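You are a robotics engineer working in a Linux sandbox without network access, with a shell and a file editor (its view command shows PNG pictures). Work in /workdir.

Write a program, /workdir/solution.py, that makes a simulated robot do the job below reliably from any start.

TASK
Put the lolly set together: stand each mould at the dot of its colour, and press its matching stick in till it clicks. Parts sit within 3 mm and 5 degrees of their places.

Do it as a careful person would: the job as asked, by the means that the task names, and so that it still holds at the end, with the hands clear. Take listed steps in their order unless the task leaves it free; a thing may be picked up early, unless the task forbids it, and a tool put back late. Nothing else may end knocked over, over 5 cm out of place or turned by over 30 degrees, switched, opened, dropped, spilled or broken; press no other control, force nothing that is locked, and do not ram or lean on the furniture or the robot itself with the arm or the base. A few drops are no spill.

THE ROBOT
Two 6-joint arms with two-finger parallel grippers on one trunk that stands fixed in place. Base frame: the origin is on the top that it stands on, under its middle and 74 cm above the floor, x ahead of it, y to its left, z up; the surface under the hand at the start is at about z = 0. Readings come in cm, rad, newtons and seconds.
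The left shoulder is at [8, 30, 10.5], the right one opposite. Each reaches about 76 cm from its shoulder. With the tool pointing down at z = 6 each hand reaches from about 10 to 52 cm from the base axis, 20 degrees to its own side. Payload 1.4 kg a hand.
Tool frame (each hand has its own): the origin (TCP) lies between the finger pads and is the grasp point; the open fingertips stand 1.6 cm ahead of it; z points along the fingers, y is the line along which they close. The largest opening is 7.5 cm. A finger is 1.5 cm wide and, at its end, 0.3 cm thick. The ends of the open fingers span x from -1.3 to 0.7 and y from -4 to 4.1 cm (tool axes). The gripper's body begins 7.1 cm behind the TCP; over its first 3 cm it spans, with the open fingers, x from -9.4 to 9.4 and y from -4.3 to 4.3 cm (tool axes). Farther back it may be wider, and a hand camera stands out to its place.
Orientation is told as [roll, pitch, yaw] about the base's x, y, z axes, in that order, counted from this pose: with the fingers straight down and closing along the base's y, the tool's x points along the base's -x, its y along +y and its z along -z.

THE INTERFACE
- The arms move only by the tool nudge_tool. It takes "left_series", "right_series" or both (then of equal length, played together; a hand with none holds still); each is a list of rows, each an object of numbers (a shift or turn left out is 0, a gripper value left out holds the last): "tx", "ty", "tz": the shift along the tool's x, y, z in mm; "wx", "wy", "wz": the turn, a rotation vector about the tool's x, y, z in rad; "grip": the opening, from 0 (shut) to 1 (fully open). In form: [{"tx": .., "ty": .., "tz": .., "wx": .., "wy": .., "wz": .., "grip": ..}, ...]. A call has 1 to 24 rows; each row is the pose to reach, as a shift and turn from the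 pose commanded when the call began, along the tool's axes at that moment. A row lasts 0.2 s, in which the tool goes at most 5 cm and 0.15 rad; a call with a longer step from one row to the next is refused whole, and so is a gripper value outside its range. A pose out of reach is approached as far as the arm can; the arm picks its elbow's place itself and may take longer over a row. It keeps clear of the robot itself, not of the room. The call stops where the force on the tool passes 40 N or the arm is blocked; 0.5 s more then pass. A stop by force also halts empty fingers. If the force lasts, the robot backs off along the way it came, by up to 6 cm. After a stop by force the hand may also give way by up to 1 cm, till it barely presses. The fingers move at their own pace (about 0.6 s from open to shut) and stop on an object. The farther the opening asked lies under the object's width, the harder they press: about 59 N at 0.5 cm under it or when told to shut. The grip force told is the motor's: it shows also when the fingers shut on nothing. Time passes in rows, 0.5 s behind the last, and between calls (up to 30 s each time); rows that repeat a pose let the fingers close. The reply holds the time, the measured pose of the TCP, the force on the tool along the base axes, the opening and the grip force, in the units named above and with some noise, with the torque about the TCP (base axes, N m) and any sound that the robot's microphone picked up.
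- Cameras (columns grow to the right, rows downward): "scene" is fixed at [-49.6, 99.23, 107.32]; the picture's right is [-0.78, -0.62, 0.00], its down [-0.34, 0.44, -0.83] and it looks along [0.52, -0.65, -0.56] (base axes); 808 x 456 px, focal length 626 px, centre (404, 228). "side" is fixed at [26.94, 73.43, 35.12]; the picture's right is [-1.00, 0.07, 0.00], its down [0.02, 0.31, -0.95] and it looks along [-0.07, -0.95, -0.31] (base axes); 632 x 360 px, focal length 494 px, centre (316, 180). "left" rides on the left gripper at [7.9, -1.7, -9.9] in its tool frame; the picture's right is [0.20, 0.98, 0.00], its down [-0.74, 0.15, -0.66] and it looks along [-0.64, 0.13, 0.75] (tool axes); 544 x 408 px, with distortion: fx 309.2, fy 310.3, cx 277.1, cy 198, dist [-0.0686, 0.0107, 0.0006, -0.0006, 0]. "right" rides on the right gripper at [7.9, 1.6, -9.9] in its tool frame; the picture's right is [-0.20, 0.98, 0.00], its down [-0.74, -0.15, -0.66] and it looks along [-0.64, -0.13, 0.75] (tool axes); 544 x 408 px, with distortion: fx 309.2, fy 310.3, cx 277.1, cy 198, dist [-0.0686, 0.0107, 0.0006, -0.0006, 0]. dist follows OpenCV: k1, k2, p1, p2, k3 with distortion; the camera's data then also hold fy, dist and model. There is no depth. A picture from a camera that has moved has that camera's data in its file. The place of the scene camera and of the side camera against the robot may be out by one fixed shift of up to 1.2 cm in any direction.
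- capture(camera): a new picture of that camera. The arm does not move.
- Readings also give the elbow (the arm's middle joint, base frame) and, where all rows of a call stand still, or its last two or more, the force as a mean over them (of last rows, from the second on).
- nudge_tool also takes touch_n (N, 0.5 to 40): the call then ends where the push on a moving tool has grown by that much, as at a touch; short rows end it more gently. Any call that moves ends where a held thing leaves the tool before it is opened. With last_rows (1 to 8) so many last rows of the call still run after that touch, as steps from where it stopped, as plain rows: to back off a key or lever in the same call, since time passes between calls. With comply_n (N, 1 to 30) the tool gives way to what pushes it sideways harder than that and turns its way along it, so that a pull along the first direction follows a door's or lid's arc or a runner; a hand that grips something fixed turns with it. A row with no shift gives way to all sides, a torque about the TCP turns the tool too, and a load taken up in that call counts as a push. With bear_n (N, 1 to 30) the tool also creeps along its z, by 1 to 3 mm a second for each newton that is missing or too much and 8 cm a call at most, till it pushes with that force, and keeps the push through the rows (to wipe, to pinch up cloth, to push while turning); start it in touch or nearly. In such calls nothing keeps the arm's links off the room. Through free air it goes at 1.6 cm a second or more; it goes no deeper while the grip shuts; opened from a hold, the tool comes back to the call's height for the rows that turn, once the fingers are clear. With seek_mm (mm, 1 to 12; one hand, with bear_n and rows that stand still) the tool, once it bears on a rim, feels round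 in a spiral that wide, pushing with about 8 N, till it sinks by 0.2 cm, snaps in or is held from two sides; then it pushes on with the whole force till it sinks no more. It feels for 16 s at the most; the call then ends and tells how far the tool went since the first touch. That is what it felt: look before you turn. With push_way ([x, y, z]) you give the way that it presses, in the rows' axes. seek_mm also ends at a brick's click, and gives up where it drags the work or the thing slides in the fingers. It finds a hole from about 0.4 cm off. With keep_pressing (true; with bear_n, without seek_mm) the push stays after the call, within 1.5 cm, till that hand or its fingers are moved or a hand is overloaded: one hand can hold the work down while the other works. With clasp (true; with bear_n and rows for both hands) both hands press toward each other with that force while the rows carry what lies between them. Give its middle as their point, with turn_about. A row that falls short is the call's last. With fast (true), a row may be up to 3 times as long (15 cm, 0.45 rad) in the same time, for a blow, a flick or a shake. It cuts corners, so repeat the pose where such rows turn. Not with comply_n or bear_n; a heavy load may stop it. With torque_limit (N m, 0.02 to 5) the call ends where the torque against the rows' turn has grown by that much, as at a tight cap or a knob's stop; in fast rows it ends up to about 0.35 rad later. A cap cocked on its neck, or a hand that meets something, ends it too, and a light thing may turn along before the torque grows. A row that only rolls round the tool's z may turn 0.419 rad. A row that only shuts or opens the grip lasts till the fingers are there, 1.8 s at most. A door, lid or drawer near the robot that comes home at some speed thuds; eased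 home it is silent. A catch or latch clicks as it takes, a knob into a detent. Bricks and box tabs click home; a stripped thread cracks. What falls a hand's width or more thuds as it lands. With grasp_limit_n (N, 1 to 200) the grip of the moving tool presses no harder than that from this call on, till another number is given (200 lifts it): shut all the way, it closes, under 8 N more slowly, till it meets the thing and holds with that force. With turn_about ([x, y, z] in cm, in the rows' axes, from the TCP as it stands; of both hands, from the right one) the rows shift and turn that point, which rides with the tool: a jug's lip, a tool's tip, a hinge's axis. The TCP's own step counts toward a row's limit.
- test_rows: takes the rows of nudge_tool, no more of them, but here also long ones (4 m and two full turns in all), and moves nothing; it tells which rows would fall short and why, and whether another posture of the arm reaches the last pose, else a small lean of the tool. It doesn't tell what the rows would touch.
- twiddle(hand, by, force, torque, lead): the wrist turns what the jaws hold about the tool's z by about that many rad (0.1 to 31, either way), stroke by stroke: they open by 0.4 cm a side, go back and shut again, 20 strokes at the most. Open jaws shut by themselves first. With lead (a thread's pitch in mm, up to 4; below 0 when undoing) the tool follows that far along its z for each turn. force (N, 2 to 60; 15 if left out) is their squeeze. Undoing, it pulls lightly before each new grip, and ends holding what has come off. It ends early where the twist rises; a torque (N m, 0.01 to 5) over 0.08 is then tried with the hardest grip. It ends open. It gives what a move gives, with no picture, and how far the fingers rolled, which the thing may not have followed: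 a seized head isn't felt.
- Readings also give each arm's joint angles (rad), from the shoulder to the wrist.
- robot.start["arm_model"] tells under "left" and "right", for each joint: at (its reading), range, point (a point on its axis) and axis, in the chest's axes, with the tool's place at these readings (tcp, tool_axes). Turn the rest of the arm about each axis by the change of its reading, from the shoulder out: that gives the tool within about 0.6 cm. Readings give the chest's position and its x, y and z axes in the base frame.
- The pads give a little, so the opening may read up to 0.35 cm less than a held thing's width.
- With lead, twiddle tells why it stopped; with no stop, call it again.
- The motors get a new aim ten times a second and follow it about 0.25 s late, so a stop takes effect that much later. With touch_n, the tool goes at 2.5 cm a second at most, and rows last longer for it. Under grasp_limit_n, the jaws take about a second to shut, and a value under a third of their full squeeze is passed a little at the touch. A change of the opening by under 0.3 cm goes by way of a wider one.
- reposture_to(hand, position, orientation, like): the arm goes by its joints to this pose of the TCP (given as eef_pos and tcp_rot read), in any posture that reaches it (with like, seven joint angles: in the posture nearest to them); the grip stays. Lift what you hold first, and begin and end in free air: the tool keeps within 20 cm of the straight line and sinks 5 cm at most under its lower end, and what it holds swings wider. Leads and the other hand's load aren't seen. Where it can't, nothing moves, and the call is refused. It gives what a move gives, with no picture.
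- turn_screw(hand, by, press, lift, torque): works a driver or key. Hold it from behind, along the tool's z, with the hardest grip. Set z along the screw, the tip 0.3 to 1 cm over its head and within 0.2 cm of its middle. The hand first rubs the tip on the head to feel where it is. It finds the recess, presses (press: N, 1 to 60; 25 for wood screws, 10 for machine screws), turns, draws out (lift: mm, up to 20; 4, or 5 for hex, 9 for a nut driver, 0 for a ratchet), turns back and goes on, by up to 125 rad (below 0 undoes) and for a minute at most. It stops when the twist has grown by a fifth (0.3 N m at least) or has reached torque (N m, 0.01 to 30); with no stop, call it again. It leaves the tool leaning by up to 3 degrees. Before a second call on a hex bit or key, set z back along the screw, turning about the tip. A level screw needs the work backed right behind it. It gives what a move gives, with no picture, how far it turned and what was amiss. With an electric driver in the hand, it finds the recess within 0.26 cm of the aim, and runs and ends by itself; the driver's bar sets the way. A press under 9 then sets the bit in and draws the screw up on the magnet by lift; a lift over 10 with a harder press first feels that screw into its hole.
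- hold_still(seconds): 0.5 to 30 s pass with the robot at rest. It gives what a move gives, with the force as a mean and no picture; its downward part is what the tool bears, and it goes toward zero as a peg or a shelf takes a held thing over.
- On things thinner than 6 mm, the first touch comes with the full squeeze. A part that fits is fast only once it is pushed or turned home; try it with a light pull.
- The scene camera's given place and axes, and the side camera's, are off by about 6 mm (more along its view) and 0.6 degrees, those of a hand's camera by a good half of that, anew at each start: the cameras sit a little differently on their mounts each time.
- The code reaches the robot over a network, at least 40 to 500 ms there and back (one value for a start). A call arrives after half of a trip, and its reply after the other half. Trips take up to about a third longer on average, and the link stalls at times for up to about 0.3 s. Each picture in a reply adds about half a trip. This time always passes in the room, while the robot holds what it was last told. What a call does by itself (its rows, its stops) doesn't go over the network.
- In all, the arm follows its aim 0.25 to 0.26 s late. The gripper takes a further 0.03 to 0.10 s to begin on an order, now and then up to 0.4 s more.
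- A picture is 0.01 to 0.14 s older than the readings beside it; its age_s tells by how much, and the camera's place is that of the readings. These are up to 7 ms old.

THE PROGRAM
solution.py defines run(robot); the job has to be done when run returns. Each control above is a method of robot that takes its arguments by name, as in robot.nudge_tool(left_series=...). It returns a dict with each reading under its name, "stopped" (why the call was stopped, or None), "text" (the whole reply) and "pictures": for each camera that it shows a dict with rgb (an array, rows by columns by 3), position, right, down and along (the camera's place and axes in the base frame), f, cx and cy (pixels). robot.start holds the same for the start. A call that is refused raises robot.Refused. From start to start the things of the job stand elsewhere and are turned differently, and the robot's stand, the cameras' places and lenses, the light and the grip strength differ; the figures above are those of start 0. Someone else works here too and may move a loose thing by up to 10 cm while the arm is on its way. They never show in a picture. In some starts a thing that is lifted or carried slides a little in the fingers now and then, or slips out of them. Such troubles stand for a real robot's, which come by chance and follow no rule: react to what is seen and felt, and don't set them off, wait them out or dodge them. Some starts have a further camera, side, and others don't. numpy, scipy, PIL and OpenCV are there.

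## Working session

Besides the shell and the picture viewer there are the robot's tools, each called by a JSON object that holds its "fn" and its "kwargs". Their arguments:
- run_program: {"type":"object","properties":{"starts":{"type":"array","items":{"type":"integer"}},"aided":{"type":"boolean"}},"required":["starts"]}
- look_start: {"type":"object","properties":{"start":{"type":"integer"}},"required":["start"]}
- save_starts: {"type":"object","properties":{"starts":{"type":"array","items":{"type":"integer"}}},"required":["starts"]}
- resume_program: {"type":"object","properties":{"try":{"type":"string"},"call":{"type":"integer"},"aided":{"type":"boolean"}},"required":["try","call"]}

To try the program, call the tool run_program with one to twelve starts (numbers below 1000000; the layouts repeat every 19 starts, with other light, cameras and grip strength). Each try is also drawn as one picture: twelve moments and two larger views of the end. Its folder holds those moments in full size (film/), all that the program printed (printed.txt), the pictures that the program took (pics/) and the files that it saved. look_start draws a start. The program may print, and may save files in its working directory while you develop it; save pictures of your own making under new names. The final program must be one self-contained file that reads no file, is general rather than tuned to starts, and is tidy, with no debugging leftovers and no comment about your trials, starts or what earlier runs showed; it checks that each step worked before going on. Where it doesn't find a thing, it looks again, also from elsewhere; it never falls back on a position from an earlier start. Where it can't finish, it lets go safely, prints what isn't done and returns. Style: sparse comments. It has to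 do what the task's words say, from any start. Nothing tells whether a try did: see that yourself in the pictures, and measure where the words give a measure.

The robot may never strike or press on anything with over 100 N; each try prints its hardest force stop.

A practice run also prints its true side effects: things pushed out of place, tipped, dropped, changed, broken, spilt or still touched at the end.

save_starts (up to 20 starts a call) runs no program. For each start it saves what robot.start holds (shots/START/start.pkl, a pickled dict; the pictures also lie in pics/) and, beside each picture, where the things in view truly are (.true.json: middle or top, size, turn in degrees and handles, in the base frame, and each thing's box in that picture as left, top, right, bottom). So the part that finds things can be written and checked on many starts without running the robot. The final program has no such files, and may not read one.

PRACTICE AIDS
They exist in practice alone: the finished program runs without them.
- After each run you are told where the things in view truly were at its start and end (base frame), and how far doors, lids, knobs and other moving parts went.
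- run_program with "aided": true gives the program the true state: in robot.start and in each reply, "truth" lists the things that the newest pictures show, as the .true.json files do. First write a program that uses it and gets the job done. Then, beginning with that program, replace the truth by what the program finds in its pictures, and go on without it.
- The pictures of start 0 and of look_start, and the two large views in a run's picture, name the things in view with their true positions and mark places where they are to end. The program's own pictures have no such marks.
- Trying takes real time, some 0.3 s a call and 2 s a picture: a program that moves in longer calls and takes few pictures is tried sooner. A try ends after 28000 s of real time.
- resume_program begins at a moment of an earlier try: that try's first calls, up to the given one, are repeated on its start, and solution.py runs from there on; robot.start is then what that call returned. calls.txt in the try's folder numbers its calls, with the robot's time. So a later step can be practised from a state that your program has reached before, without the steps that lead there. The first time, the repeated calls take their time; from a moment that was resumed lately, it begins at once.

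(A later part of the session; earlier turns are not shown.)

```bash
cd /workdir/src; cat b_vis.py; cat ed.py; ls ../runs | tail -30
```

```text
# ---------------------------------------------------------------- pictures

def flat(P):
    return P[..., :2] / np.maximum(P[..., 2:], 1e-2)


def hull(P):
    return cv2.convexHull(flat(P).astype(np.float32), returnPoints=False)[:, 0]


def sample(image, uv):
    uv = uv.astype(np.float32)
    return cv2.remap(image, uv[..., 0], uv[..., 1], cv2.INTER_LINEAR, borderMode=cv2.BORDER_REPLICATE)


def grown(mask, pixels):
    return cv2.dilate(mask.astype(np.uint8), np.ones((2 * pixels + 1,) * 2, np.uint8)) > 0


def centroid(mask):
    m = cv2.moments(mask.astype(np.uint8), True)
    return np.array([m['m10'], m['m01']]) / max(m['m00'], 1)


def colour_balance(picture):
    rgb = np.asarray(picture['rgb'], np.float32) / 255
    hue, sat, val = cv2.split(cv2.cvtColor(rgb, cv2.COLOR_RGB2HSV))
    wood = rgb[(hue > 20) & (hue < 43) & (sat > 0.42) & (sat < 0.72) & (val > 0.4)]
    if len(wood) < 2000:
        return np.ones(3)
    gains = WOOD / np.median(wood / wood[:, :1], axis=0)
    return gains / gains.mean()


class View:
    """One picture, with its camera's pose and the pixels that the hand hides."""

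    def __init__(self, picture, gains):
        self.image = (np.asarray(picture['rgb']) * gains).astype(np.float32)
        self.size = self.image.shape[:2]
        self.f = np.array([picture['f'], picture.get('fy', picture['f'])])
        self.c = np.array([picture['cx'], picture['cy']])
        self.dist = np.array(picture.get('dist', np.zeros(5)), float)
        axes = np.array([picture['right'], picture['down'], picture['along']], float).T
        self.T = pose(Rotation.from_matrix(axes).as_matrix(), picture['position'])
        self.hidden = np.zeros(self.size, bool)
        self.smooth = cv2.GaussianBlur(self.image, (0, 0), 0.7)
        hue, sat, val = cv2.split(cv2.cvtColor(self.smooth / 255, cv2.COLOR_RGB2HSV))
        vivid = sat * val > np.where(sat > 0.7, 0.04, 0.07)
        self.masks = {colour: vivid & np.any([((hue - low) % 360 < high - low) & (sat > least)
                                              for low, high, least in ranges], axis=0)
                      for colour, ranges in COLOURS.items()}
        glare = grown(np.asarray(picture['rgb'])[..., 0] > 245, 1)  # overexposed wood looks pale yellow
        self.masks['yellow'] &= ~glare | (sat > 0.58)

    def pixels(self, P):
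        """Projects points given in the camera's frame."""
        x, y = np.moveaxis(flat(P), -1, 0)
        k1, k2, p1, p2, k3 = self.dist
        r2 = np.minimum(x * x + y * y, 2.5)
        g = 1 + r2 * (k1 + r2 * (k2 + r2 * k3))
        return np.stack([x * g + 2 * p1 * x * y + p2 * (r2 + 2 * x * x),
                         y * g + 2 * p2 * x * y + p1 * (r2 + 2 * y * y)], -1) * self.f + self.c

    def project(self, points):
        return self.pixels(apply(inv(self.T), points))

    def ray(self, uv):
        K = np.array([[self.f[0], 0, self.c[0]], [0, self.f[1], self.c[1]], [0, 0, 1]])
        d = np.append(cv2.undistortPoints(np.array([[uv]], float), K, self.dist), 1)
        return self.T[:3, :3] @ d / norm(d)

    def at_height(self, uv, z):
        d = self.ray(uv)
        return self.T[:3, 3] + d * (z - self.T[2, 3]) / min(d[2], -0.02)

    def cover(self, solids):
        """The pixels that convex solids cover."""
        mask = np.zeros(self.size, np.uint8)
        t = np.arange(4)[None, :, None] / 4
        for P in placed(inv(self.T), solids):
            if P[:, 2].min() > 0.5:
                H = P[hull(P)]
                rim = (H[:, None] * (1 - t) + np.roll(H, -1, 0)[:, None] * t).reshape(-1, 3)
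                corners = np.round(np.clip(self.pixels(rim), -3000, 3000) * 8).astype(np.int32)
                cv2.fillPoly(mask, [corners], 1, cv2.LINE_8, 3)
        return mask > 0

    def hiding(self, solids, margin=3):
        return self.hidden | grown(self.cover(solids), margin)

    def shows(self, uv, hidden):
        u, v = np.round(np.clip(uv, -10, 1e4)).astype(int).T
        ok = (u >= 4) & (u < self.size[1] - 4) & (v >= 4) & (v < self.size[0] - 4)
        ok[ok] = ~hidden[v[ok], u[ok]]
        return ok

    def blobs(self, colour, hidden, least=12):
        mask = (self.masks[colour] & ~hidden).astype(np.uint8)
        for operation in (cv2.MORPH_OPEN, cv2.MORPH_CLOSE):
            mask = cv2.morphologyEx(mask, operation, np.ones((3, 3)))
        n, labels, stats, _ = cv2.connectedComponentsWithStats(mask)
        return [labels == i for i in range(1, n) if stats[i, cv2.CC_STAT_AREA] >= least]

    def outline(self, solids, T):
        """Points and directions along the silhouette, in the solids' own frame."""
        C = inv(self.T) @ T
        rims = [P[hull(apply(C, P))] for P in solids]
        polygons = [flat(apply(C, R)) * self.f for R in rims]
        points, ways = [], []
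        for R, polygon in zip(rims, polygons):
            sides = norm(np.roll(polygon, -1, 0) - polygon, axis=1)
            run = np.append(0, np.cumsum(sides))
            at = np.arange(1.5, run[-1], max(3.0, run[-1] / 400))
            k = np.searchsorted(run, at) - 1
            D = (np.roll(R, -1, 0) - R)[k]
            P = R[k] + D * ((at - run[k]) / sides[k])[:, None]
            q = flat(apply(C, P)) * self.f
            free = np.ones(len(P), bool)
            for other in polygons:
                if other is not polygon:
                    e = np.roll(other, -1, 0) - other
                    n = np.c_[e[:, 1], -e[:, 0]] / (norm(e, axis=1)[:, None] + 1e-9)
                    free &= (q @ n.T - (other * n).sum(1)).max(1) > 1.0
            points.append(P[free])
            ways.append(D[free])
        return np.vstack(points), np.vstack(ways)

    def edges_near(self, uv, n, reach, mask):
        """Offsets along n to where the mask ends or, with no mask, the picture darkens."""
        t = np.arange(-reach - 3, reach + 3.01, 0.5)
        at = uv[:, None] + t[None, :, None] * n[:, None]
        aside = np.c_[-n[:, 1], n[:, 0]][:, None]
        profile = sum(sample(self.image, at + k * aside) for k in (-1, 0, 1)) / 3
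        step = profile[:, :-3] - profile[:, 3:]
        t = (t[:-3] + t[3:]) / 2
        strength = norm(step, axis=2) / 1.7
        if mask is None:
            strength, gate = strength * (step.sum(2) > 0), 1
        else:
            m = np.pad(sample(mask.astype(np.float32), at), ((0, 0), (4, 4)), mode='edge')
            gate = (0.5 + 0.5 * np.maximum(m[:, :-11], m[:, 2:-9])) * (1 - m[:, 10:-1])
        peak = np.zeros(strength.shape, bool)
        peak[:, 2:-2] = (strength[:, 2:-2] >= strength[:, 1:-3]) & (strength[:, 2:-2] > strength[:, 3:-1])
        score = np.sqrt(strength) * gate * peak * np.exp(-0.5 * (t / reach) ** 2) * (abs(t) <= reach + 0.5)
        i, k = np.arange(len(uv)), np.clip(score.argmax(1), 2, len(t) - 3)
        a, b, c = strength[i, k - 2], strength[i, k], strength[i, k + 2]
        offset = t[k] + np.clip(0.5 * (a - c) / np.minimum(a - 2 * b + c, -1e-6), -0.5, 0.5)
        return offset, (score[i, k] > 1.5) & (b > 7)

    def align(self, T, prior, sigma, P, targets, n, scale):
        """Robust Gauss-Newton steps that bring model points P onto their target edges."""
        sigma = np.append(sigma[:3], np.radians(sigma[3:]))
        for _ in range(3):
            C = inv(self.T) @ T
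            X = apply(C, P)
            uv = self.pixels(X)
            miss = ((uv - targets) * n).sum(1)
            G = np.stack([((self.pixels(X + 1e-4 * C[:3, k]) - uv) * n).sum(1) / 1e-4 for k in range(3)], 1)
            J = np.c_[G, np.cross(P, G)]
            weight = 0.5 / (1 + (miss / scale) ** 2) ** 2
            off = inv(prior) @ T
            pull = np.append(off[:3, 3], rotvec(off)) / sigma ** 2
            d = -np.linalg.solve(J.T @ (J * weight[:, None]) + np.diag(sigma ** -2.0), J.T @ (weight * miss) + pull)
            T = T @ pose(rot(d[3:]), d[:3])
        return T, ((self.project(apply(T, P)) - targets) * n).sum(1)

    def fit(self, edges, prior, sigma, start=None, reaches=(12, 8, 5, 3, 2)):
        """Fits a pose to the picture; gives it with the share of the edges in view that agree.

        edges(T) lists (points, directions, colour mask, hidden pixels); sigma is the
        prior's spread along and about its own axes, in cm and degrees.
        """
        T = prior if start is None else start
        for reach in reaches:
            found, seen = [], 0
            for P, D, mask, hidden in edges(T):
                uv = self.project(apply(T, P))
                e = self.project(apply(T, P + 1e-3 * D)) - uv
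                n = np.c_[e[:, 1], -e[:, 0]] / (norm(e, axis=1)[:, None] + 1e-12)
                k = self.shows(uv, hidden)
                if k.any():
                    offset, ok = self.edges_near(uv[k], n[k], reach, mask)
                    found.append(np.c_[P[k], uv[k] + offset[:, None] * n[k], n[k]][ok])
                    seen += k.sum()
            if seen < 25:
                return T, 0.0
            F = np.vstack(found)
            T, miss = self.align(T, prior, sigma, F[:, :3], F[:, 3:5], F[:, 5:], 0.7 * reach)
        return T, (abs(miss) < 1.0).sum() / seen


def fit_mount(view, side, width):
    """Where the camera sits on the hand, from the outline of the open fingers."""
    s = view.smooth
    dark = (s.max(2) < 95) & (s[..., 0] > s[..., 2] - 4) & (np.ptp(s, axis=2) < 30)
    fingers = finger_solids(width)

    def edges(T):
        P, D = view.outline(fingers, T)
        k = (P[:, 2] > -5.3) & (view.project(apply(T, P))[:, 1] < 300)
        return [(P[k], D[k], dark, view.hidden)]

    T, share = view.fit(edges, view.T @ inv(MOUNTS[side]), [0.35] * 3 + [0.3] * 3, reaches=(24, 16, 10, 6, 3, 2))
    return inv(T) @ view.T, share


def fit_part(view, kind, colour, prior, sigma, hidden, floor=-9.0, **options):
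    """Fits a part's silhouette, and a mould's inner rim, leaving out what lies under the floor height."""

    def edges(T):
        P, D = view.outline(SHAPES[kind], T)
        k = apply(T, P)[:, 2] > floor
        groups = [(P[k], D[k], view.masks[colour], hidden)]
        eye = apply(inv(T), view.T[:3, 3])
        if kind == 'mould' and eye[2] > 1:
            P, D = INNER_RIM
            k = (np.cross(D, UP) * (eye - P)).sum(1) > 0.15 * norm(D, axis=1) * norm(eye)
            groups.append((P[k], D[k], None, hidden))
        return groups

    return view.fit(edges, prior, sigma, **options)


def in_holder(kind, T):
    return kind == 'stick' and tilt(T[:3, 2]) < 25


def silhouette(view, kind, T):
    return view.cover(placed(T, SHAPES[kind][:2 if in_holder(kind, T) else None]))


def overlap(a, b):
    return np.count_nonzero(a & b) / max(np.count_nonzero(a | b), 1)


def middle(kind, T):
    return apply(T, [0, 0, -4.4 if kind == 'mould' else 0.8])


def centred(view, kind, T, blob, hidden, level=False):
    """Shifts a pose, level or across the view, till its silhouette sits on the blob."""
    aim = centroid(blob)
    for i in range(3):
        p = middle(kind, T)
        uv = view.project(p)
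        if i:
            uv = uv + aim - centroid(cover)
        else:
            uv = aim
        q = view.at_height(uv, p[2]) if level else view.T[:3, 3] + view.ray(uv) * norm(p - view.T[:3, 3])
        T = shift(*(q - p)) @ T
        cover = silhouette(view, kind, T) & ~hidden
        if not cover.any():
            break
    return T, overlap(cover, blob)


def on_table(p):
    return 0 < p[0] < 55 and -66 < p[1] < 44


def refit(view, kind, colour, guess, blob, hidden, spread=2.5):
    """Fits a pose to a blob; the score, up to 1, weighs both its edges and its area."""
    upright = abs(guess[:3, :3].T @ UP)
    floor = guess[2, 3] - 0.7 if in_holder(kind, guess) else -9
    if kind == 'mould' and tilt(guess[:3, 2]) < 25 and abs(guess[2, 3] - SEAT_Z - 1) < 2:
        floor = PLATE_Z
    T, share = fit_part(view, kind, colour, guess, [1.0] * 3 + list(spread + 8 * upright), hidden, floor)
    return T, share * overlap(silhouette(view, kind, T) & ~hidden, blob)


def best_of(fits):
    return max(fits, key=lambda fit: fit[1], default=(None, 0.0))


def best_refit(view, kind, colour, guesses, blob, hidden):
    """The best fit from some guesses; a mould's two ends look much alike, so both are tried."""
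    T, score = best_of(refit(view, kind, colour, guess, blob, hidden) for guess in guesses)
    if score and kind == 'mould' and tilt(T[:3, 2]) > 25:
        rival = refit(view, kind, colour, T @ END_FOR_END, blob, hidden)
        if rival[1] > score + 0.08:
            return rival
    return T, score


def find_part(view, kind, colour, hidden):
    """The best pose in the picture for a part that rests as it was laid out."""
    fits = []
    for blob in view.blobs(colour, hidden, 40):
        T, _ = centred(view, kind, RESTS[kind], blob, hidden, True)
        if on_table(middle(kind, T)) and 0.25 < blob.sum() / (silhouette(view, kind, T).sum() + 1) < 2.5:
            guesses = [centred(view, kind, pose(rz(yaw)) @ RESTS[kind], blob, hidden, True)
                       for yaw in range(0, 360, 15)]
            guesses = [guess for guess, match in sorted(guesses, key=lambda g: -g[1])[:5] if match > 0.5]
            fits.append(best_refit(view, kind, colour, guesses, blob, hidden))
    return best_of(fits)


def track_part(view, kind, colour, T, hidden):
    """A part's pose near the one last seen."""
    near = grown(silhouette(view, kind, T), 6)
    blobs = [blob for blob in view.blobs(colour, hidden, 40) if (blob & near).any()]
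    if not blobs:
        return None, 0.0
    blob = np.any(blobs, axis=0)
    return best_refit(view, kind, colour, [T, centred(view, kind, T, blob, hidden)[0]], blob, hidden)


def crossing(sights):
    """The point nearest to the rays through the blobs' middles."""
    rays = [(view.T[:3, 3], view.ray(centroid(blob))) for view, blob, _ in sights]
    across = [np.eye(3) - np.outer(d, d) for _, d in rays]
    return np.linalg.solve(sum(across), sum(A @ eye for A, (eye, _) in zip(across, rays)))


def solve_part(sights, kind, colour):
    """A part's pose, however it lies, from sights of it (view, blob, hidden) from several sides."""
    centre = crossing(sights)
    guesses = [pose(R, centre - R @ middle(kind, np.eye(4))) for R in ATTITUDES]
    for n, keep in zip(range(1, len(sights) + 1), (120, 24, 12)):
        guesses.sort(key=lambda T: -sum(centred(view, kind, T, *rest)[1] for view, *rest in sights[:n]))
        del guesses[keep:]
    fits = []
    for T in guesses:
        for spread in (8, 1):
            scores = []
            for view, blob, hidden in sights[::-1]:
                T, score = refit(view, kind, colour, centred(view, kind, T, blob, hidden)[0], blob, hidden, spread)
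                scores.append(score)
        fits.append((T, np.mean(scores)))
    return best_of(fits)


def find_dots(view):
    dots = []
    for colour in COLOURS:
        for blob in view.blobs(colour, view.hidden):
            uv = centroid(blob)
            p = view.at_height(uv, PLATE_Z)
            expected = cv2.contourArea(view.project(DOT[0] + p * [1, 1, 0]).astype(np.float32))
            if 0.55 < blob.sum() / (expected + 1e-6) < 1.8:
                dots.append((colour, p, uv))
    return dots


def stand_guesses(view, slots):
    """Poses of the stand that its dots suggest, each with the slots by colour and the dots used."""
    dots, guesses = find_dots(view), []
    for (ca, a, _), (cb, b, _) in permutations(dots, 2):
        ya, yb = (slots[ca], slots[cb]) if slots else SLOT_YS[[0, 3]]
        if ca == cb or yb < ya or not 0.8 < norm(b - a) / (yb - ya) < 1.25:
            continue
        T = pose(rz(heading(b - a) - 90), (a + b) / 2) @ shift(-DOT_X, -(ya + yb) / 2, -PLATE_Z)
        used = {}
        for y in SLOT_YS:
            spot = a + (b - a) * (y - ya) / (yb - ya)
            used.update({c: (y, uv) for c, p, uv in dots
                         if norm(p - spot) < 0.9 and (not slots or slots[c] == y)})
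        if slots or len({y for y, _ in used.values()}) == 4:
            guesses.append((T, slots or {c: y for c, (y, _) in used.items()}, list(used.values())))
    return sorted(guesses, key=lambda guess: -len(guess[2]))[:4]


def fit_stand(view, prior, slots, seated, hidden, dots):
    """Fits the stand's plate, holes and dots, and the parts seated in it (solids by colour)."""
    sigma, start = [3, 3, 1.5, 3, 3, 8], prior
    if dots:
        P = np.repeat([[DOT_X, y, PLATE_Z] for y, _ in dots], 2, 0)
        targets = np.repeat([uv for _, uv in dots], 2, 0)
        start, _ = view.align(prior, prior, sigma, P, targets, np.tile(np.eye(2), (len(dots), 1)), 30)

    def edges(T):
        behind = hidden | grown(view.cover(placed(T, sum(seated.values(), []))), 4)
        groups = [(*PLATE, None, behind)]
        for colour, y in slots.items():
            groups.append((HOLE[0] + [0, y, 0], HOLE[1], None, behind))
            groups.append((DOT[0] + [DOT_X, y, 0], DOT[1], view.masks[colour], behind))
        for colour, solids in seated.items():
            P, D = (part[::3] for part in view.outline(solids, T))
            k = P[:, 2] > PLATE_Z + 0.3
            groups.append((P[k], D[k], view.masks[colour], hidden))
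        return groups

    return view.fit(edges, prior, sigma, start, (12, 8, 5, 3, 2) if dots else (20, 12, 8, 5, 3, 2))


def sub(f, *pairs):
    s=open(f).read()
    for a,b in zip(pairs[::2],pairs[1::2]):
        assert s.count(a)==1, (s.count(a), a)
        s=s.replace(a,b)
    open(f,'w').write(s)
def between(f, start, end, new):
    s=open(f).read(); i=s.index(start); j=s.index(end,i+1) if end else len(s)
    open(f,'w').write(s[:i]+new+s[j:])
016_start47
016_start48
016_start49
016_start50
016_start52
016_start53
016_start54
016_start55
016_start56
017_start48
017_start57
017_start58
017_start59
017_start60
017_start61
017_start62
017_start63
018_start63
019_start63
020_start100
020_start101
020_start102
020_start103
020_start104
020_start105
020_start106
020_start107
020_start109
020_start110
020_start111
```

```bash
cd /workdir/runs; ls 020_start109 020_start109/film | head -50; grep -n "PRINT" 020_start109/trace.txt | head -20; grep -n "PRINT" 020_start111/trace.txt | head; tail -20 020_start111/calls.txt
```

```text
020_start109:
calls.txt
film
film.png
moves.pkl
ov
pics
printed.txt
solution.py
trace.txt
vlog.pkl

020_start109/film:
00_0s.png
01_29s.png
02_59s.png
03_87s.png
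04_112s.png
05_141s.png
06_178s.png
07_223s.png
08_279s.png
09_345s.png
10_434s.png
11_508s.png
540:#330 PRINT Trying again: a part has slipped out of the right hand
560:#339 PRINT Trying again: there is no way to grip the green stick
563:#339 PRINT Trying again: there is no way to grip the green stick
566:#339 PRINT Trying again: there is no way to grip the green stick
569:#339 PRINT Trying again: there is no way to grip the green stick
572:#339 PRINT Trying again: there is no way to grip the green stick
575:#339 PRINT Trying again: there is no way to grip the green stick
578:#339 PRINT Trying again: there is no way to grip the green stick
668:#388 PRINT Trying again: there is no way to grip the green stick
672:#389 PRINT Trying again: there is no way to grip the green stick
675:#389 PRINT Trying again: there is no way to grip the green stick
678:#389 PRINT Trying again: there is no way to grip the green stick
681:#389 PRINT Trying again: there is no way to grip the green stick
684:#389 PRINT Trying again: there is no way to grip the green stick
687:#389 PRINT Trying again: there is no way to grip the green stick
690:#389 PRINT Trying again: there is no way to grip the green stick
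695:#390 PRINT Not in place: green stick
696:#390 PRINT calls 390 cpu 62
140:#78 PRINT Trying again: the yellow mould has moved
147:#82 PRINT Trying again: there is no way to grip the yellow mould
151:#83 PRINT Trying again: there is no way to grip the yellow mould
154:#83 PRINT Trying again: there is no way to grip the yellow mould
157:#83 PRINT Trying again: there is no way to grip the yellow mould
160:#83 PRINT Trying again: there is no way to grip the yellow mould
163:#83 PRINT Trying again: there is no way to grip the yellow mould
166:#83 PRINT Trying again: there is no way to grip the yellow mould
250:#137 PRINT Trying again: there is no way to grip the blue mould
254:#138 PRINT Trying again: there is no way to grip the blue mould
205 342.3 s capture
206 344.1 s nudge_tool
207 344.5 s capture
208 346.2 s nudge_tool
209 346.6 s capture
210 348.4 s nudge_tool
211 348.8 s capture
212 350.6 s nudge_tool
213 351.1 s capture
214 352.9 s nudge_tool
215 353.4 s capture
216 355.1 s nudge_tool
217 355.5 s capture
218 357.2 s nudge_tool
219 359.2 s nudge_tool
220 361.1 s nudge_tool
221 363.0 s nudge_tool
222 363.4 s capture
223 366.1 s nudge_tool
224 375.8 s nudge_tool
```

View /workdir/runs/020_start109/film.png

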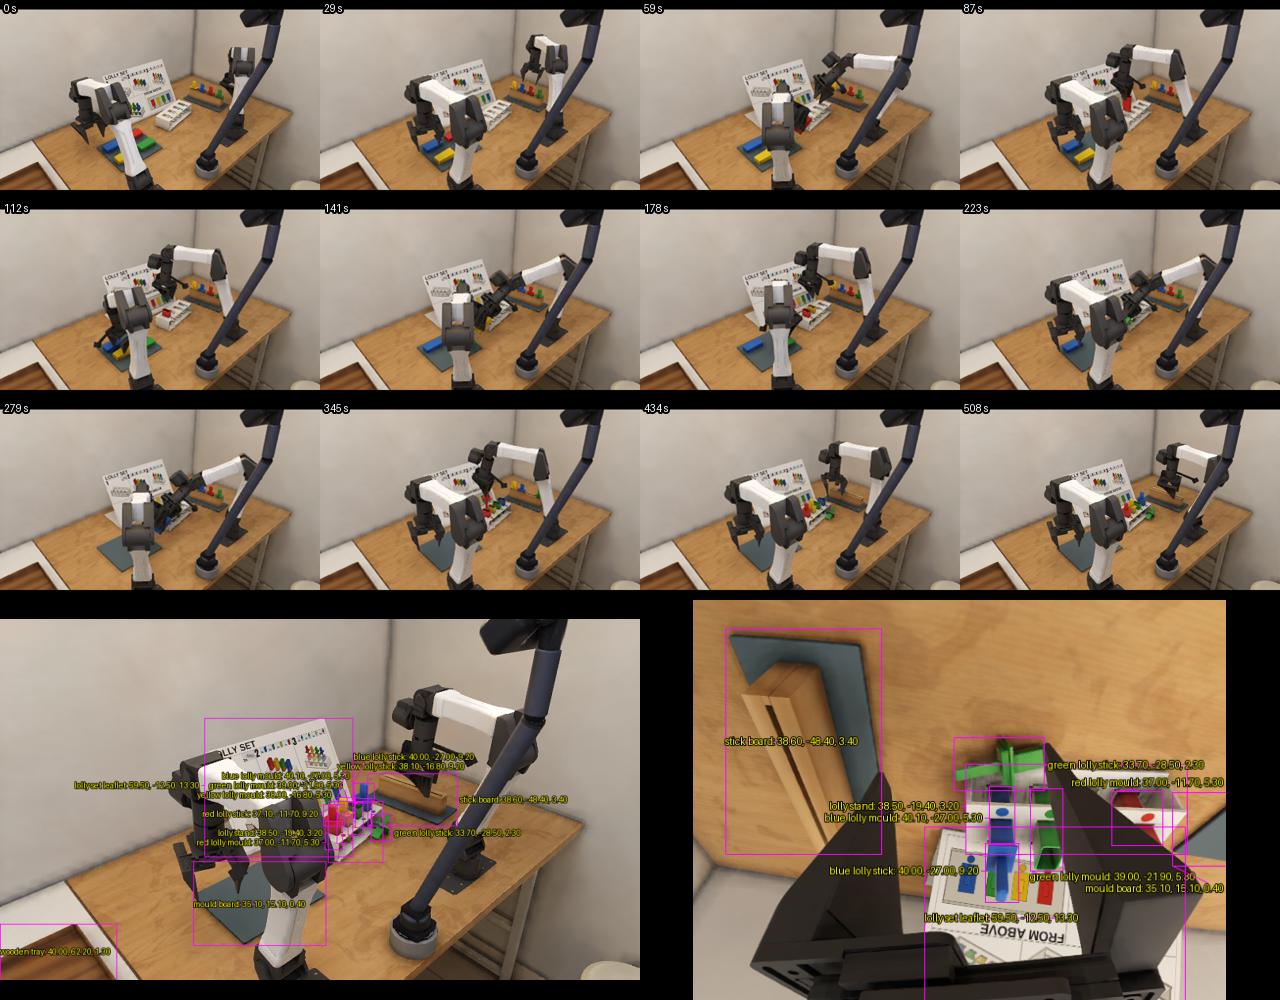

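View /workdir/runs/020_start111/film.png

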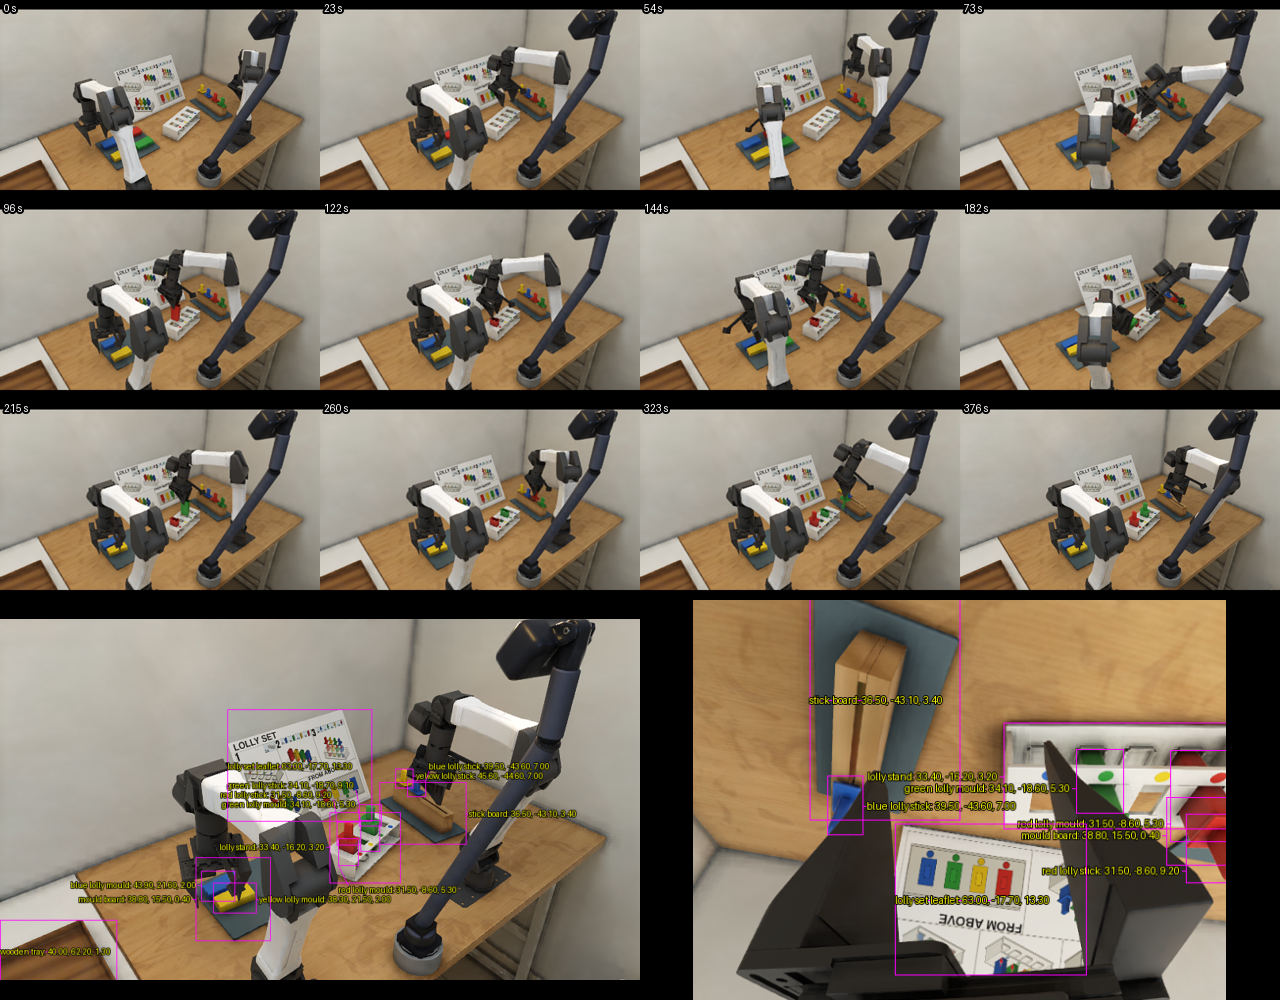

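```bash
cd /workdir/runs; awk -v a=320 -v b=340 '{n=$1; sub("#","",n); n+=0} n>=a && n<=b' 020_start109/trace.txt | head -50; echo; awk -v a=70 -v b=83 '{n=$1; sub("#","",n); n+=0} n>=a && n<=b' 020_start111/trace.txt | head -50
```

```text
  #320 find green stick 0.94 mid [ 29.75 -49.41   8.37] zaxis [-0.03  0.01  1.  ] xhead 2.9 
  #320 find blue stick 0.81 mid [ 43.01 -48.81   8.49] zaxis [-0.  0.  1.] xhead 2.8 
  #321 r n=4 at [ 29.83 -49.5   10.37] off [ 0.15 -0.12 -0.1 ] [-0.23  0.15 -0.28] F [ 0.4 -1.6  1.5] w 3.8 
  #322 r n=2 at [ 29.79 -49.46  10.35] off [ 0.26 -0.19 -0.22] [-0.01  0.21 -0.08] F [ 0.9 -0.3  0.4] w 3.8 
  #323 r n=2 at [ 29.71 -49.42  10.39] off [ 0.28 -0.23 -0.3 ] [0.09 0.27 0.08] F [ 1.8 -0.7  1. ] w 3.8 
  #324 find green stick 0.80 mid [ 29.55 -49.53   8.39] zaxis [-0.04  0.01  1.  ] xhead 2.6 
  #324 find blue stick 0.72 mid [ 43.17 -48.99   8.54] zaxis [0.01 0.   1.  ] xhead 2.4 
  #325 r n=5 at [ 29.68 -49.37  10.49] off [ 0.25 -0.18 -0.2 ] [-0.12  0.14  0.08] F [ 0.4 -1.7  0.7] w 1.1 
  #326 r n=3 at [ 29.59 -49.27  12.04] off [ 0.25 -0.11 -0.65] [-0.24  0.37  0.04] F [ 0.7 -0.3 -0.4] w 1.1 
  #327 r n=4 at [ 29.44 -49.27  14.86] off [ 0.17 -0.06 -0.28] [-0.25  0.48 -0.13] F [-0.9  1.6 -1.6] w 1.09 
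  #328 r n=4 at [ 29.16 -49.1   17.17] off [-0.08  0.12 -0.09] [-0.14  0.43 -0.1 ] F [-1.5  2.4 -2.1] w 1.09 
  #329 load 0.86 px 6039 tool in part [0.22 0.   3.01] lean 13.9
#329 t=422.1 == press_stick []
  #330 TEXT stopped in row 17 (right hand): the held thing left the tool; the commanded pose is now the measured one ['heard: thud', 'stopped in row 17 (right hand): the held thing left the tool; the commanded pose is now the measured one']
#330 PRINT Trying again: a part has slipped out of the right hand
#330 t=426.6 == regroup []
  #331 r n=4 at [ 30.28 -23.59  22.51] off [-0.04 -0.01 -0.11] [-0.21  0.38  0.07] F [-0.2  0.3 -0.8] w 7.49 
#331 t=428.4 == search ['stick', 'green']
  #332 r n=6 at [ 25.85 -24.73  17.95] off [ 0.19 -0.03 -0.05] [ 0.2   0.32 -0.35] F [2.5 0.5 1.9] w 7.49 
  #333 stand [0.72, 0.71] [ 37.9  -19.99  -0.32] 8.0 bend [ 1.25  1.74 -0.54] 
  #333 find green mould 0.82 mid [ 39.   -22.39   4.37] zaxis [0.04 0.   1.  ] xhead 7.9 
#333 t=430.2 == study ['right', 'stick', 'green']
  #334 r n=13 at [ 30.01 -25.95  17.8 ] off [-0.26 -0.08 -0.2 ] [0.01 0.48 0.39] F [-1.9  0.8 -2.3] w 7.49 
  #335 stand [0.92, 0.92] [ 39.14 -19.74   0.24] 7.4 bend [ 0.43 -1.74 -0.59] 
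  #335 find green mould 0.69 mid [ 39.36 -22.31   5.54] zaxis [0. 0. 1.] xhead 7.6 
  #336 r n=19 at [ 29.68 -30.84  17.85] off [ 0.13 -0.04 -0.15] [-0.19  0.73 -0.2 ] F [ 0.3 -0.2  0.4] w 7.49 
  #337 stand [0.79, 0.51] [ 38.81 -19.89  -0.07] 8.1 bend [ 1.11  0.88 -0.72] 
  #337 find green mould 0.61 mid [ 39.35 -22.26   4.91] zaxis [0.   0.01 1.  ] xhead 8.1 
  #338 r n=11 at [ 28.71 -28.49  17.9 ] off [-0.16 -0.11 -0.1 ] [-0.63  0.63  0.66] F [-1.5  0.2 -1.2] w 7.49 
  #339 stand [0.89, 0.89] [ 38.9  -19.8    0.05] 7.7 bend [ 1.34 -0.27 -0.73] 
  #339 find green mould 0.74 mid [ 39.6  -22.13   4.92] zaxis [ 0.01 -0.02  1.  ] xhead 8.1 
  #339 find green stick 0.87 mid [ 33.58 -27.26   2.04] zaxis [-0.21  0.94 -0.25] xhead 16.6 
#339 t=442.1 == grasp ['stick', 'green']
#339 PRINT Trying again: there is no way to grip the green stick
#339 t=442.1 == regroup []
#339 t=442.1 == grasp ['stick', 'green']
#339 PRINT Trying again: there is no way to grip the green stick
#339 t=442.1 == regroup []
#339 t=442.1 == grasp ['stick', 'green']
#339 PRINT Trying again: there is no way to grip the green stick
#339 t=442.1 == regroup []
#339 t=442.1 == grasp ['stick', 'green']
#339 PRINT Trying again: there is no way to grip the green stick
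#339 t=442.1 == regroup []
#339 t=442.1 == grasp ['stick', 'green']
#339 PRINT Trying again: there is no way to grip the green stick
#339 t=442.1 == regroup []
#339 t=442.1 == grasp ['stick', 'green']
#339 PRINT Trying again: there is no way to grip the green stick
#339 t=442.1 == regroup []

  #70 r n=6 at [29.75 -9.83 17.87] off [ 0.26  0.23 -0.13] [-0.44 -0.23  0.02] F [1.1 1.9 0.7] w 4.18 
  #71 stand [0.94, 0.94] [ 33.19 -17.02  -0.08] 10.8 bend [-0.48 -2.67 -0.3 ] 
  #71 SEATED True mould 0.99 [-0.01 -0.03 -0.06] [ 0.36 -0.93 -0.74] as stick 0.00 0.72
#71 t=124.0 == fit ['mould', 'yellow']
#71 t=124.0 == grasp ['mould', 'yellow']
  #71 PLAN left at [ 0.    0.59 -6.61] z [ 0.   -0.96  0.28] y [ 1. -0. -0.] open 7.4
  #72 l n=15 at [33.47 25.23 10.16] off [-0.04  0.15  0.39] [ 0.09 -0.37  0.54] F [0.1 0.5 1. ] w 7.48 
  #73 find yellow mould 0.96 mid [33.41 22.17  1.91] zaxis [-0.03 -1.   -0.01] xhead -1.6 
  #73 find green mould 0.87 mid [33.02  9.98  1.69] zaxis [-0.03 -1.    0.02] xhead -1.7 
  #73 find blue mould 0.76 mid [43.4  21.75  1.2 ] zaxis [-0.02 -1.    0.  ] xhead -1.4 
  #73 PLAN left at [ 0.    0.56 -6.61] z [ 0.   -0.96  0.27] y [1. 0. 0.] open 7.4
  #74 l n=4 at [33.82 24.43  6.43] off [0.14 0.07 0.43] [ 0.18 -0.87 -0.26] F [0.1 0.4 1.8] w 7.48 
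  #75 l n=2 at [33.58 24.24  5.88] off [ 0.05 -0.05  0.32] [ 0.04 -0.56 -0.15] F [-2.6 -0.2  0.3] w 7.48 
  #76 l n=2 at [33.57 24.33  5.83] off [-0.06 -0.08  0.15] [-0.1  -0.15  0.05] F [-0.3  0.5  0.8] w 7.48 
  #77 l n=2 at [33.6  24.38  5.8 ] off [-0.13 -0.06 -0.04] [-0.24  0.2  -0.02] F [-1.8 -0.3 -0.3] w 7.48 
  #78 find yellow mould 0.97 mid [38.01 21.81  1.6 ] zaxis [-0.09 -1.    0.  ] xhead -5.3 
  #78 find green mould 0.84 mid [33.32  9.61  1.72] zaxis [-0.04 -1.    0.03] xhead -2.1 
  #78 find blue mould 0.70 mid [44.38 21.44  0.77] zaxis [-0.06 -1.    0.06] xhead -3.9 
  #78 find blue mould 0.71 mid [44.54 21.33  0.61] zaxis [-0.05 -1.    0.06] xhead -2.9 
#78 PRINT Trying again: the yellow mould has moved
#78 t=136.5 == regroup []
  #79 r n=4 at [29.66 -9.82 17.94] off [ 0.17  0.24 -0.06] [-0.18 -0.07 -0.02] F [1.6 1.9 1.1] w 7.47 
  #80 l n=4 at [33.61 25.32  9.08] off [-0.23 -0.11 -0.58] [ 0.24  0.94 -0.02] F [-0.5  0.  -1.2] w 7.48 
  #81 l n=3 at [33.46 25.36 12.29] off [-0.15  0.04 -0.29] [-0.05  0.55 -0.2 ] F [-1.  -0.8 -1.3] w 7.48 
  #82 l n=4 at [33.39 25.4  15.37] off [-0.07  0.04 -0.42] [ 0.15  0.81 -0.03] F [-0.1  0.3 -1.6] w 7.48 
#82 t=144.3 == grasp ['mould', 'yellow']
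#82 PRINT Trying again: there is no way to grip the yellow mould
#82 t=144.3 == regroup []
  #83 l n=4 at [33.65 26.34 18.88] off [-0.01 -0.1  -0.34] [0.11 0.84 0.02] F [-0.3 -0.1 -0.6] w 7.48 
#83 t=146.5 == grasp ['mould', 'yellow']
#83 PRINT Trying again: there is no way to grip the yellow mould
#83 t=146.5 == regroup []
#83 t=146.5 == grasp ['mould', 'yellow']
#83 PRINT Trying again: there is no way to grip the yellow mould
#83 t=146.5 == regroup []
#83 t=146.5 == grasp ['mould', 'yellow']
#83 PRINT Trying again: there is no way to grip the yellow mould
#83 t=146.5 == regroup []
#83 t=146.5 == grasp ['mould', 'yellow']
#83 PRINT Trying again: there is no way to grip the yellow mould
#83 t=146.5 == regroup []
#83 t=146.5 == grasp ['mould', 'yellow']
#83 PRINT Trying again: there is no way to grip the yellow mould
#83 t=146.5 == regroup []
#83 t=146.5 == grasp ['mould', 'yellow']
#83 PRINT Trying again: there is no way to grip the yellow mould
#83 t=146.5 == regroup []
#83 t=146.5 == fit ['mould', 'green']
#83 t=146.5 == grasp ['mould', 'green']
  #83 PLAN left at [ 0.    0.75 -6.58] z [ 0.   -0.97  0.23] y [1. 0. 0.] open 7.4
```

```bash
cd /workdir; cat dev/mock.py | head -60; sed -n 1,40p runs/020_start111/trace.txt | grep -n "find\|stand"; grep -n "find .* mould" runs/020_start111/trace.txt | sed -n 1,40p
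```

```text
import sys,pickle,time; sys.path.insert(0,'/workdir')
import solution as S, numpy as np
from solution import *
S.DROPS.clear(); S._f=sys.stdout; S.tr=lambda *a:None
class Mock:
    Refused=ValueError
    def __init__(s,n=0):
        s.start=pickle.load(open(f'/workdir/shots/{n}/start.pkl','rb')); s.job=None; s.rows=0
    def nudge_tool(s,**k):
        (name,rows),=k.items(); arm=getattr(s.job,name.split('_')[0]); last=np.eye(4); short=False
        for r in rows:
            D=pose(rot([r['wx'],r['wy'],r['wz']]),np.array([r['tx'],r['ty'],r['tz']])/10)
            d,a=apart(last,D); assert d<=5 and a<=8.6,(d,a); last=D; s.rows+=1
            q=arm.chain.solve(arm.aim@D,-0.0); short|=q is None
        T=arm.aim@D; out={'stopped':None,'text':'out of reach' if short else ''}
        if short: print('SHORT')
        out[arm.side+'_eef_pos']=T[:3,3]; out[arm.side+'_tcp_rot']=Rotation.from_matrix(T[:3,:3]@DOWN).as_euler('xyz')
        if q is not None: out[arm.side+'_joint angles']=np.insert(q,2,0)
        if 'grip' in r: out[arm.side+'_gripper_width']=max(7.5*r['grip'],s.girth)
        return out
def make(n=0):
    m=Mock(n); j=m.job=Job(m); m.girth=0
    j.stand=pose(rz(-5),[35,-17,0]); j.slots=dict(zip(COLOURS,SLOT_YS[::-1]))
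    for c,p in zip(COLOURS,[(41,9),(30,20),(31,8),(40,21)]): j.note('mould',c,shift(p[0],p[1]-4.4,0.25)@RESTS['mould'])
    for c,x in zip(COLOURS,(33.6,45.2,27.8,39.4)): j.note('stick',c,shift(x,-45,7.55))
    for a in j.arms: a.move(a.leaning(shift(z=18-a.pose[2,3])@a.pose))
    return m,j
def carry(m,j,kind,c):
    log=[]
    for _ in range(4):
        g=j.plan_grip(kind,c); T=j.parts.pop((kind,c)); G=T@g.tool; a=g.arm
        log.append(f'{a.side} z{g.tool[2,3]:.1f} lean{tilt(-G[:3,2]):.0f} open{g.opening:.1f} g{g.girth:.1f}')
        m.girth=0; j.travel(a,a.leaning(shift(z=7)@G),g.opening); a.move(G); m.girth=g.girth-.2; a.take(kind,c,T,g.girth); a.move(a.leaning(shift(z=6.5)@G))
        if a is j.right and from_top(g.tool): return log
        if a is j.left and leaves_top_free(kind,g.tool):
            M=j.meeting(); j.travel(a,M@inv(a.load[2])); j.travel(j.right,j.right.leaning(M@TOP_GRIP[kind]@shift(2.5,0,-9)),4.8,alone=False); j.right.move(M@TOP_GRIP[kind])
            return log+[f'meet tip{tilt(M[:3,2]):.0f} z{M[2,3]:.0f}']
        j.lay_down(a); T=j.parts[kind,c]; log.append(f'laid {middle(kind,T)} head{heading(T[:3,2]):.0f} tilt{tilt(T[:3,2]):.0f}')
        R=rz(heading(T[:3,2])+90)@rx(90 if kind=='mould' else 103)@rz(0 if abs(T[2,0])<.7 else 90); p=middle(kind,T)
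        j.parts[kind,c]=rest(kind,R,p)
    return log+['FAIL']
def rest(kind,R,p,floor=0):
    T=pose(R); T=shift(*(np.append(p[:2],0)-middle(kind,T)))@T
    return shift(z=floor-apply(T,np.vstack(SHAPES[kind]))[:,2].min())@T
if __name__=='__main__':
    for kind in SHAPES:
        for c in COLOURS:
            m,j=make(); t=time.time(); print(kind,c,carry(m,j,kind,c),round(time.time()-t,1),m.rows)
    rng=np.random.default_rng(int(sys.argv[1]))
    for i in range(int(sys.argv[2])):
        m,j=make(); kind=['mould','stick'][i%2]
        if kind=='stick':
            for c in COLOURS: del j.parts['mould',c]; j.fitted.add(('mould',c))
        while 1:
            p=np.array([rng.uniform(15,48),rng.uniform(-55,28)]); yaw=rng.uniform(-180,180); roll=90*(rng.random()<.25)
            T=rest(kind,rz(yaw)@rx(90 if kind=='mould' else 103+6*roll/90)@rz(roll),p)
            if Relief(j.obstacles((kind,'red')),0.2,0).clearance(filled(placed(T,SHAPES[kind])))>-.05: break
        j.parts[kind,'red']=T
        try: r=carry(m,j,kind,'red')
        except Setback as e: r=e
5:  #4 find red mould 0.97 mid [42.86 10.05  1.14] zaxis [-0.02 -1.   -0.03] xhead -1.2 
6:  #4 find yellow mould 0.97 mid [33.26 22.88  2.15] zaxis [-0.03 -1.   -0.02] xhead -1.8 
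7:  #4 find green mould 0.91 mid [32.85 10.55  1.85] zaxis [-0.03 -1.   -0.03] xhead -1.7 
8:  #4 find blue mould 0.96 mid [43.34 22.4   1.25] zaxis [-0.03 -1.    0.  ] xhead -2.0 
10:  #6 find red mould 0.94 mid [43.35 10.4   1.37] zaxis [-0.02 -1.   -0.03] xhead -1.1 
11:  #6 find yellow mould: none
12:  #6 find yellow mould: none
13:  #6 find green mould 0.98 mid [33.29 10.83  2.04] zaxis [-0.03 -1.   -0.03] xhead -1.7 
14:  #6 find blue mould 0.07 mid [45.15 21.41  2.02] zaxis [-0.1  -0.99 -0.  ] xhead -5.9 
15:  #6 find blue mould: none
19:  #10 stand [0.55, 1.0] [ 33.49 -16.76  -0.16] 10.8 bend [-0.92 -2.63 -0.04] 
20:  #10 find red stick 0.28 mid [ 50.5  -22.27   8.88] zaxis [0.02 0.02 1.  ] xhead 19.5 
21:  #10 find yellow stick 0.91 mid [ 44.03 -46.14   8.14] zaxis [-0.01  0.02  1.  ] xhead -14.2 
22:  #10 find green stick 0.26 mid [32.7   1.12  7.72] zaxis [0.02 0.04 1.  ] xhead 50.3 
23:  #10 find blue stick 0.00 mid [ 38.36 -43.91   8.35] zaxis [0. 0. 1.] xhead 135.0 
25:  #12 find red stick 0.96 mid [ 33.79 -42.54   8.15] zaxis [0.01 0.02 1.  ] xhead 167.0 
26:  #12 find yellow stick 0.87 mid [ 46.   -45.43   8.03] zaxis [0.   0.02 1.  ] xhead -12.9 
27:  #12 find green stick 0.91 mid [ 27.72 -41.1    8.14] zaxis [0.   0.02 1.  ] xhead 166.4 
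28:  #12 find blue stick 0.93 mid [ 39.88 -43.99   8.12] zaxis [0.01 0.02 1.  ] xhead 167.5 
30:  #14 find red stick 0.84 mid [ 33.8  -41.94   8.22] zaxis [0.01 0.03 1.  ] xhead 167.3 
31:  #14 find yellow stick 0.93 mid [ 46.01 -44.81   8.1 ] zaxis [-0.01  0.02  1.  ] xhead -12.6 
32:  #14 find green stick: none
33:  #14 find green stick: none
34:  #14 find blue stick 0.95 mid [ 39.91 -43.38   8.16] zaxis [0.   0.02 1.  ] xhead 167.4 
39:  #16 find red mould 0.95 mid [43.28  9.7   1.84] zaxis [-0.03 -1.   -0.03] xhead -1.7 
40:  #16 find green mould 0.83 mid [33.34 10.02  2.32] zaxis [-0.05 -1.   -0.03] xhead -2.8 
5:  #4 find red mould 0.97 mid [42.86 10.05  1.14] zaxis [-0.02 -1.   -0.03] xhead -1.2 
6:  #4 find yellow mould 0.97 mid [33.26 22.88  2.15] zaxis [-0.03 -1.   -0.02] xhead -1.8 
7:  #4 find green mould 0.91 mid [32.85 10.55  1.85] zaxis [-0.03 -1.   -0.03] xhead -1.7 
8:  #4 find blue mould 0.96 mid [43.34 22.4   1.25] zaxis [-0.03 -1.    0.  ] xhead -2.0 
10:  #6 find red mould 0.94 mid [43.35 10.4   1.37] zaxis [-0.02 -1.   -0.03] xhead -1.1 
11:  #6 find yellow mould: none
12:  #6 find yellow mould: none
13:  #6 find green mould 0.98 mid [33.29 10.83  2.04] zaxis [-0.03 -1.   -0.03] xhead -1.7 
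14:  #6 find blue mould 0.07 mid [45.15 21.41  2.02] zaxis [-0.1  -0.99 -0.  ] xhead -5.9 
15:  #6 find blue mould: none
39:  #16 find red mould 0.95 mid [43.28  9.7   1.84] zaxis [-0.03 -1.   -0.03] xhead -1.7 
40:  #16 find green mould 0.83 mid [33.34 10.02  2.32] zaxis [-0.05 -1.   -0.03] xhead -2.8 
44:  #19 find red mould 0.95 mid [43.41  9.65  1.94] zaxis [-0.03 -1.   -0.02] xhead -1.8 
45:  #19 find green mould 0.77 mid [33.47  9.92  2.39] zaxis [-0.05 -1.   -0.02] xhead -2.9 
48:  #22 find red mould 0.92 mid [43.56  9.54  1.89] zaxis [-0.03 -1.   -0.01] xhead -1.9 
49:  #22 find green mould 0.62 mid [33.58  9.75  2.3 ] zaxis [-0.04 -1.   -0.  ] xhead -2.4 
50:  #22 find green mould 0.60 mid [33.62  9.82  2.34] zaxis [-0.04 -1.   -0.  ] xhead -2.4 
128:  #73 find yellow mould 0.96 mid [33.41 22.17  1.91] zaxis [-0.03 -1.   -0.01] xhead -1.6 
129:  #73 find green mould 0.87 mid [33.02  9.98  1.69] zaxis [-0.03 -1.    0.02] xhead -1.7 
130:  #73 find blue mould 0.76 mid [43.4  21.75  1.2 ] zaxis [-0.02 -1.    0.  ] xhead -1.4 
136:  #78 find yellow mould 0.97 mid [38.01 21.81  1.6 ] zaxis [-0.09 -1.    0.  ] xhead -5.3 
137:  #78 find green mould 0.84 mid [33.32  9.61  1.72] zaxis [-0.04 -1.    0.03] xhead -2.1 
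138:  #78 find blue mould 0.70 mid [44.38 21.44  0.77] zaxis [-0.06 -1.    0.06] xhead -3.9 
139:  #78 find blue mould 0.71 mid [44.54 21.33  0.61] zaxis [-0.05 -1.    0.06] xhead -2.9 
174:  #86 find green mould 0.95 mid [33.33 10.24  1.97] zaxis [-0.03 -1.   -0.04] xhead -1.7 
178:  #89 find green mould 0.89 mid [33.54 10.23  1.88] zaxis [-0.03 -1.   -0.03] xhead -1.5 
181:  #92 find green mould 0.74 mid [33.74 10.07  1.78] zaxis [-0.03 -1.   -0.01] xhead -1.5 
```

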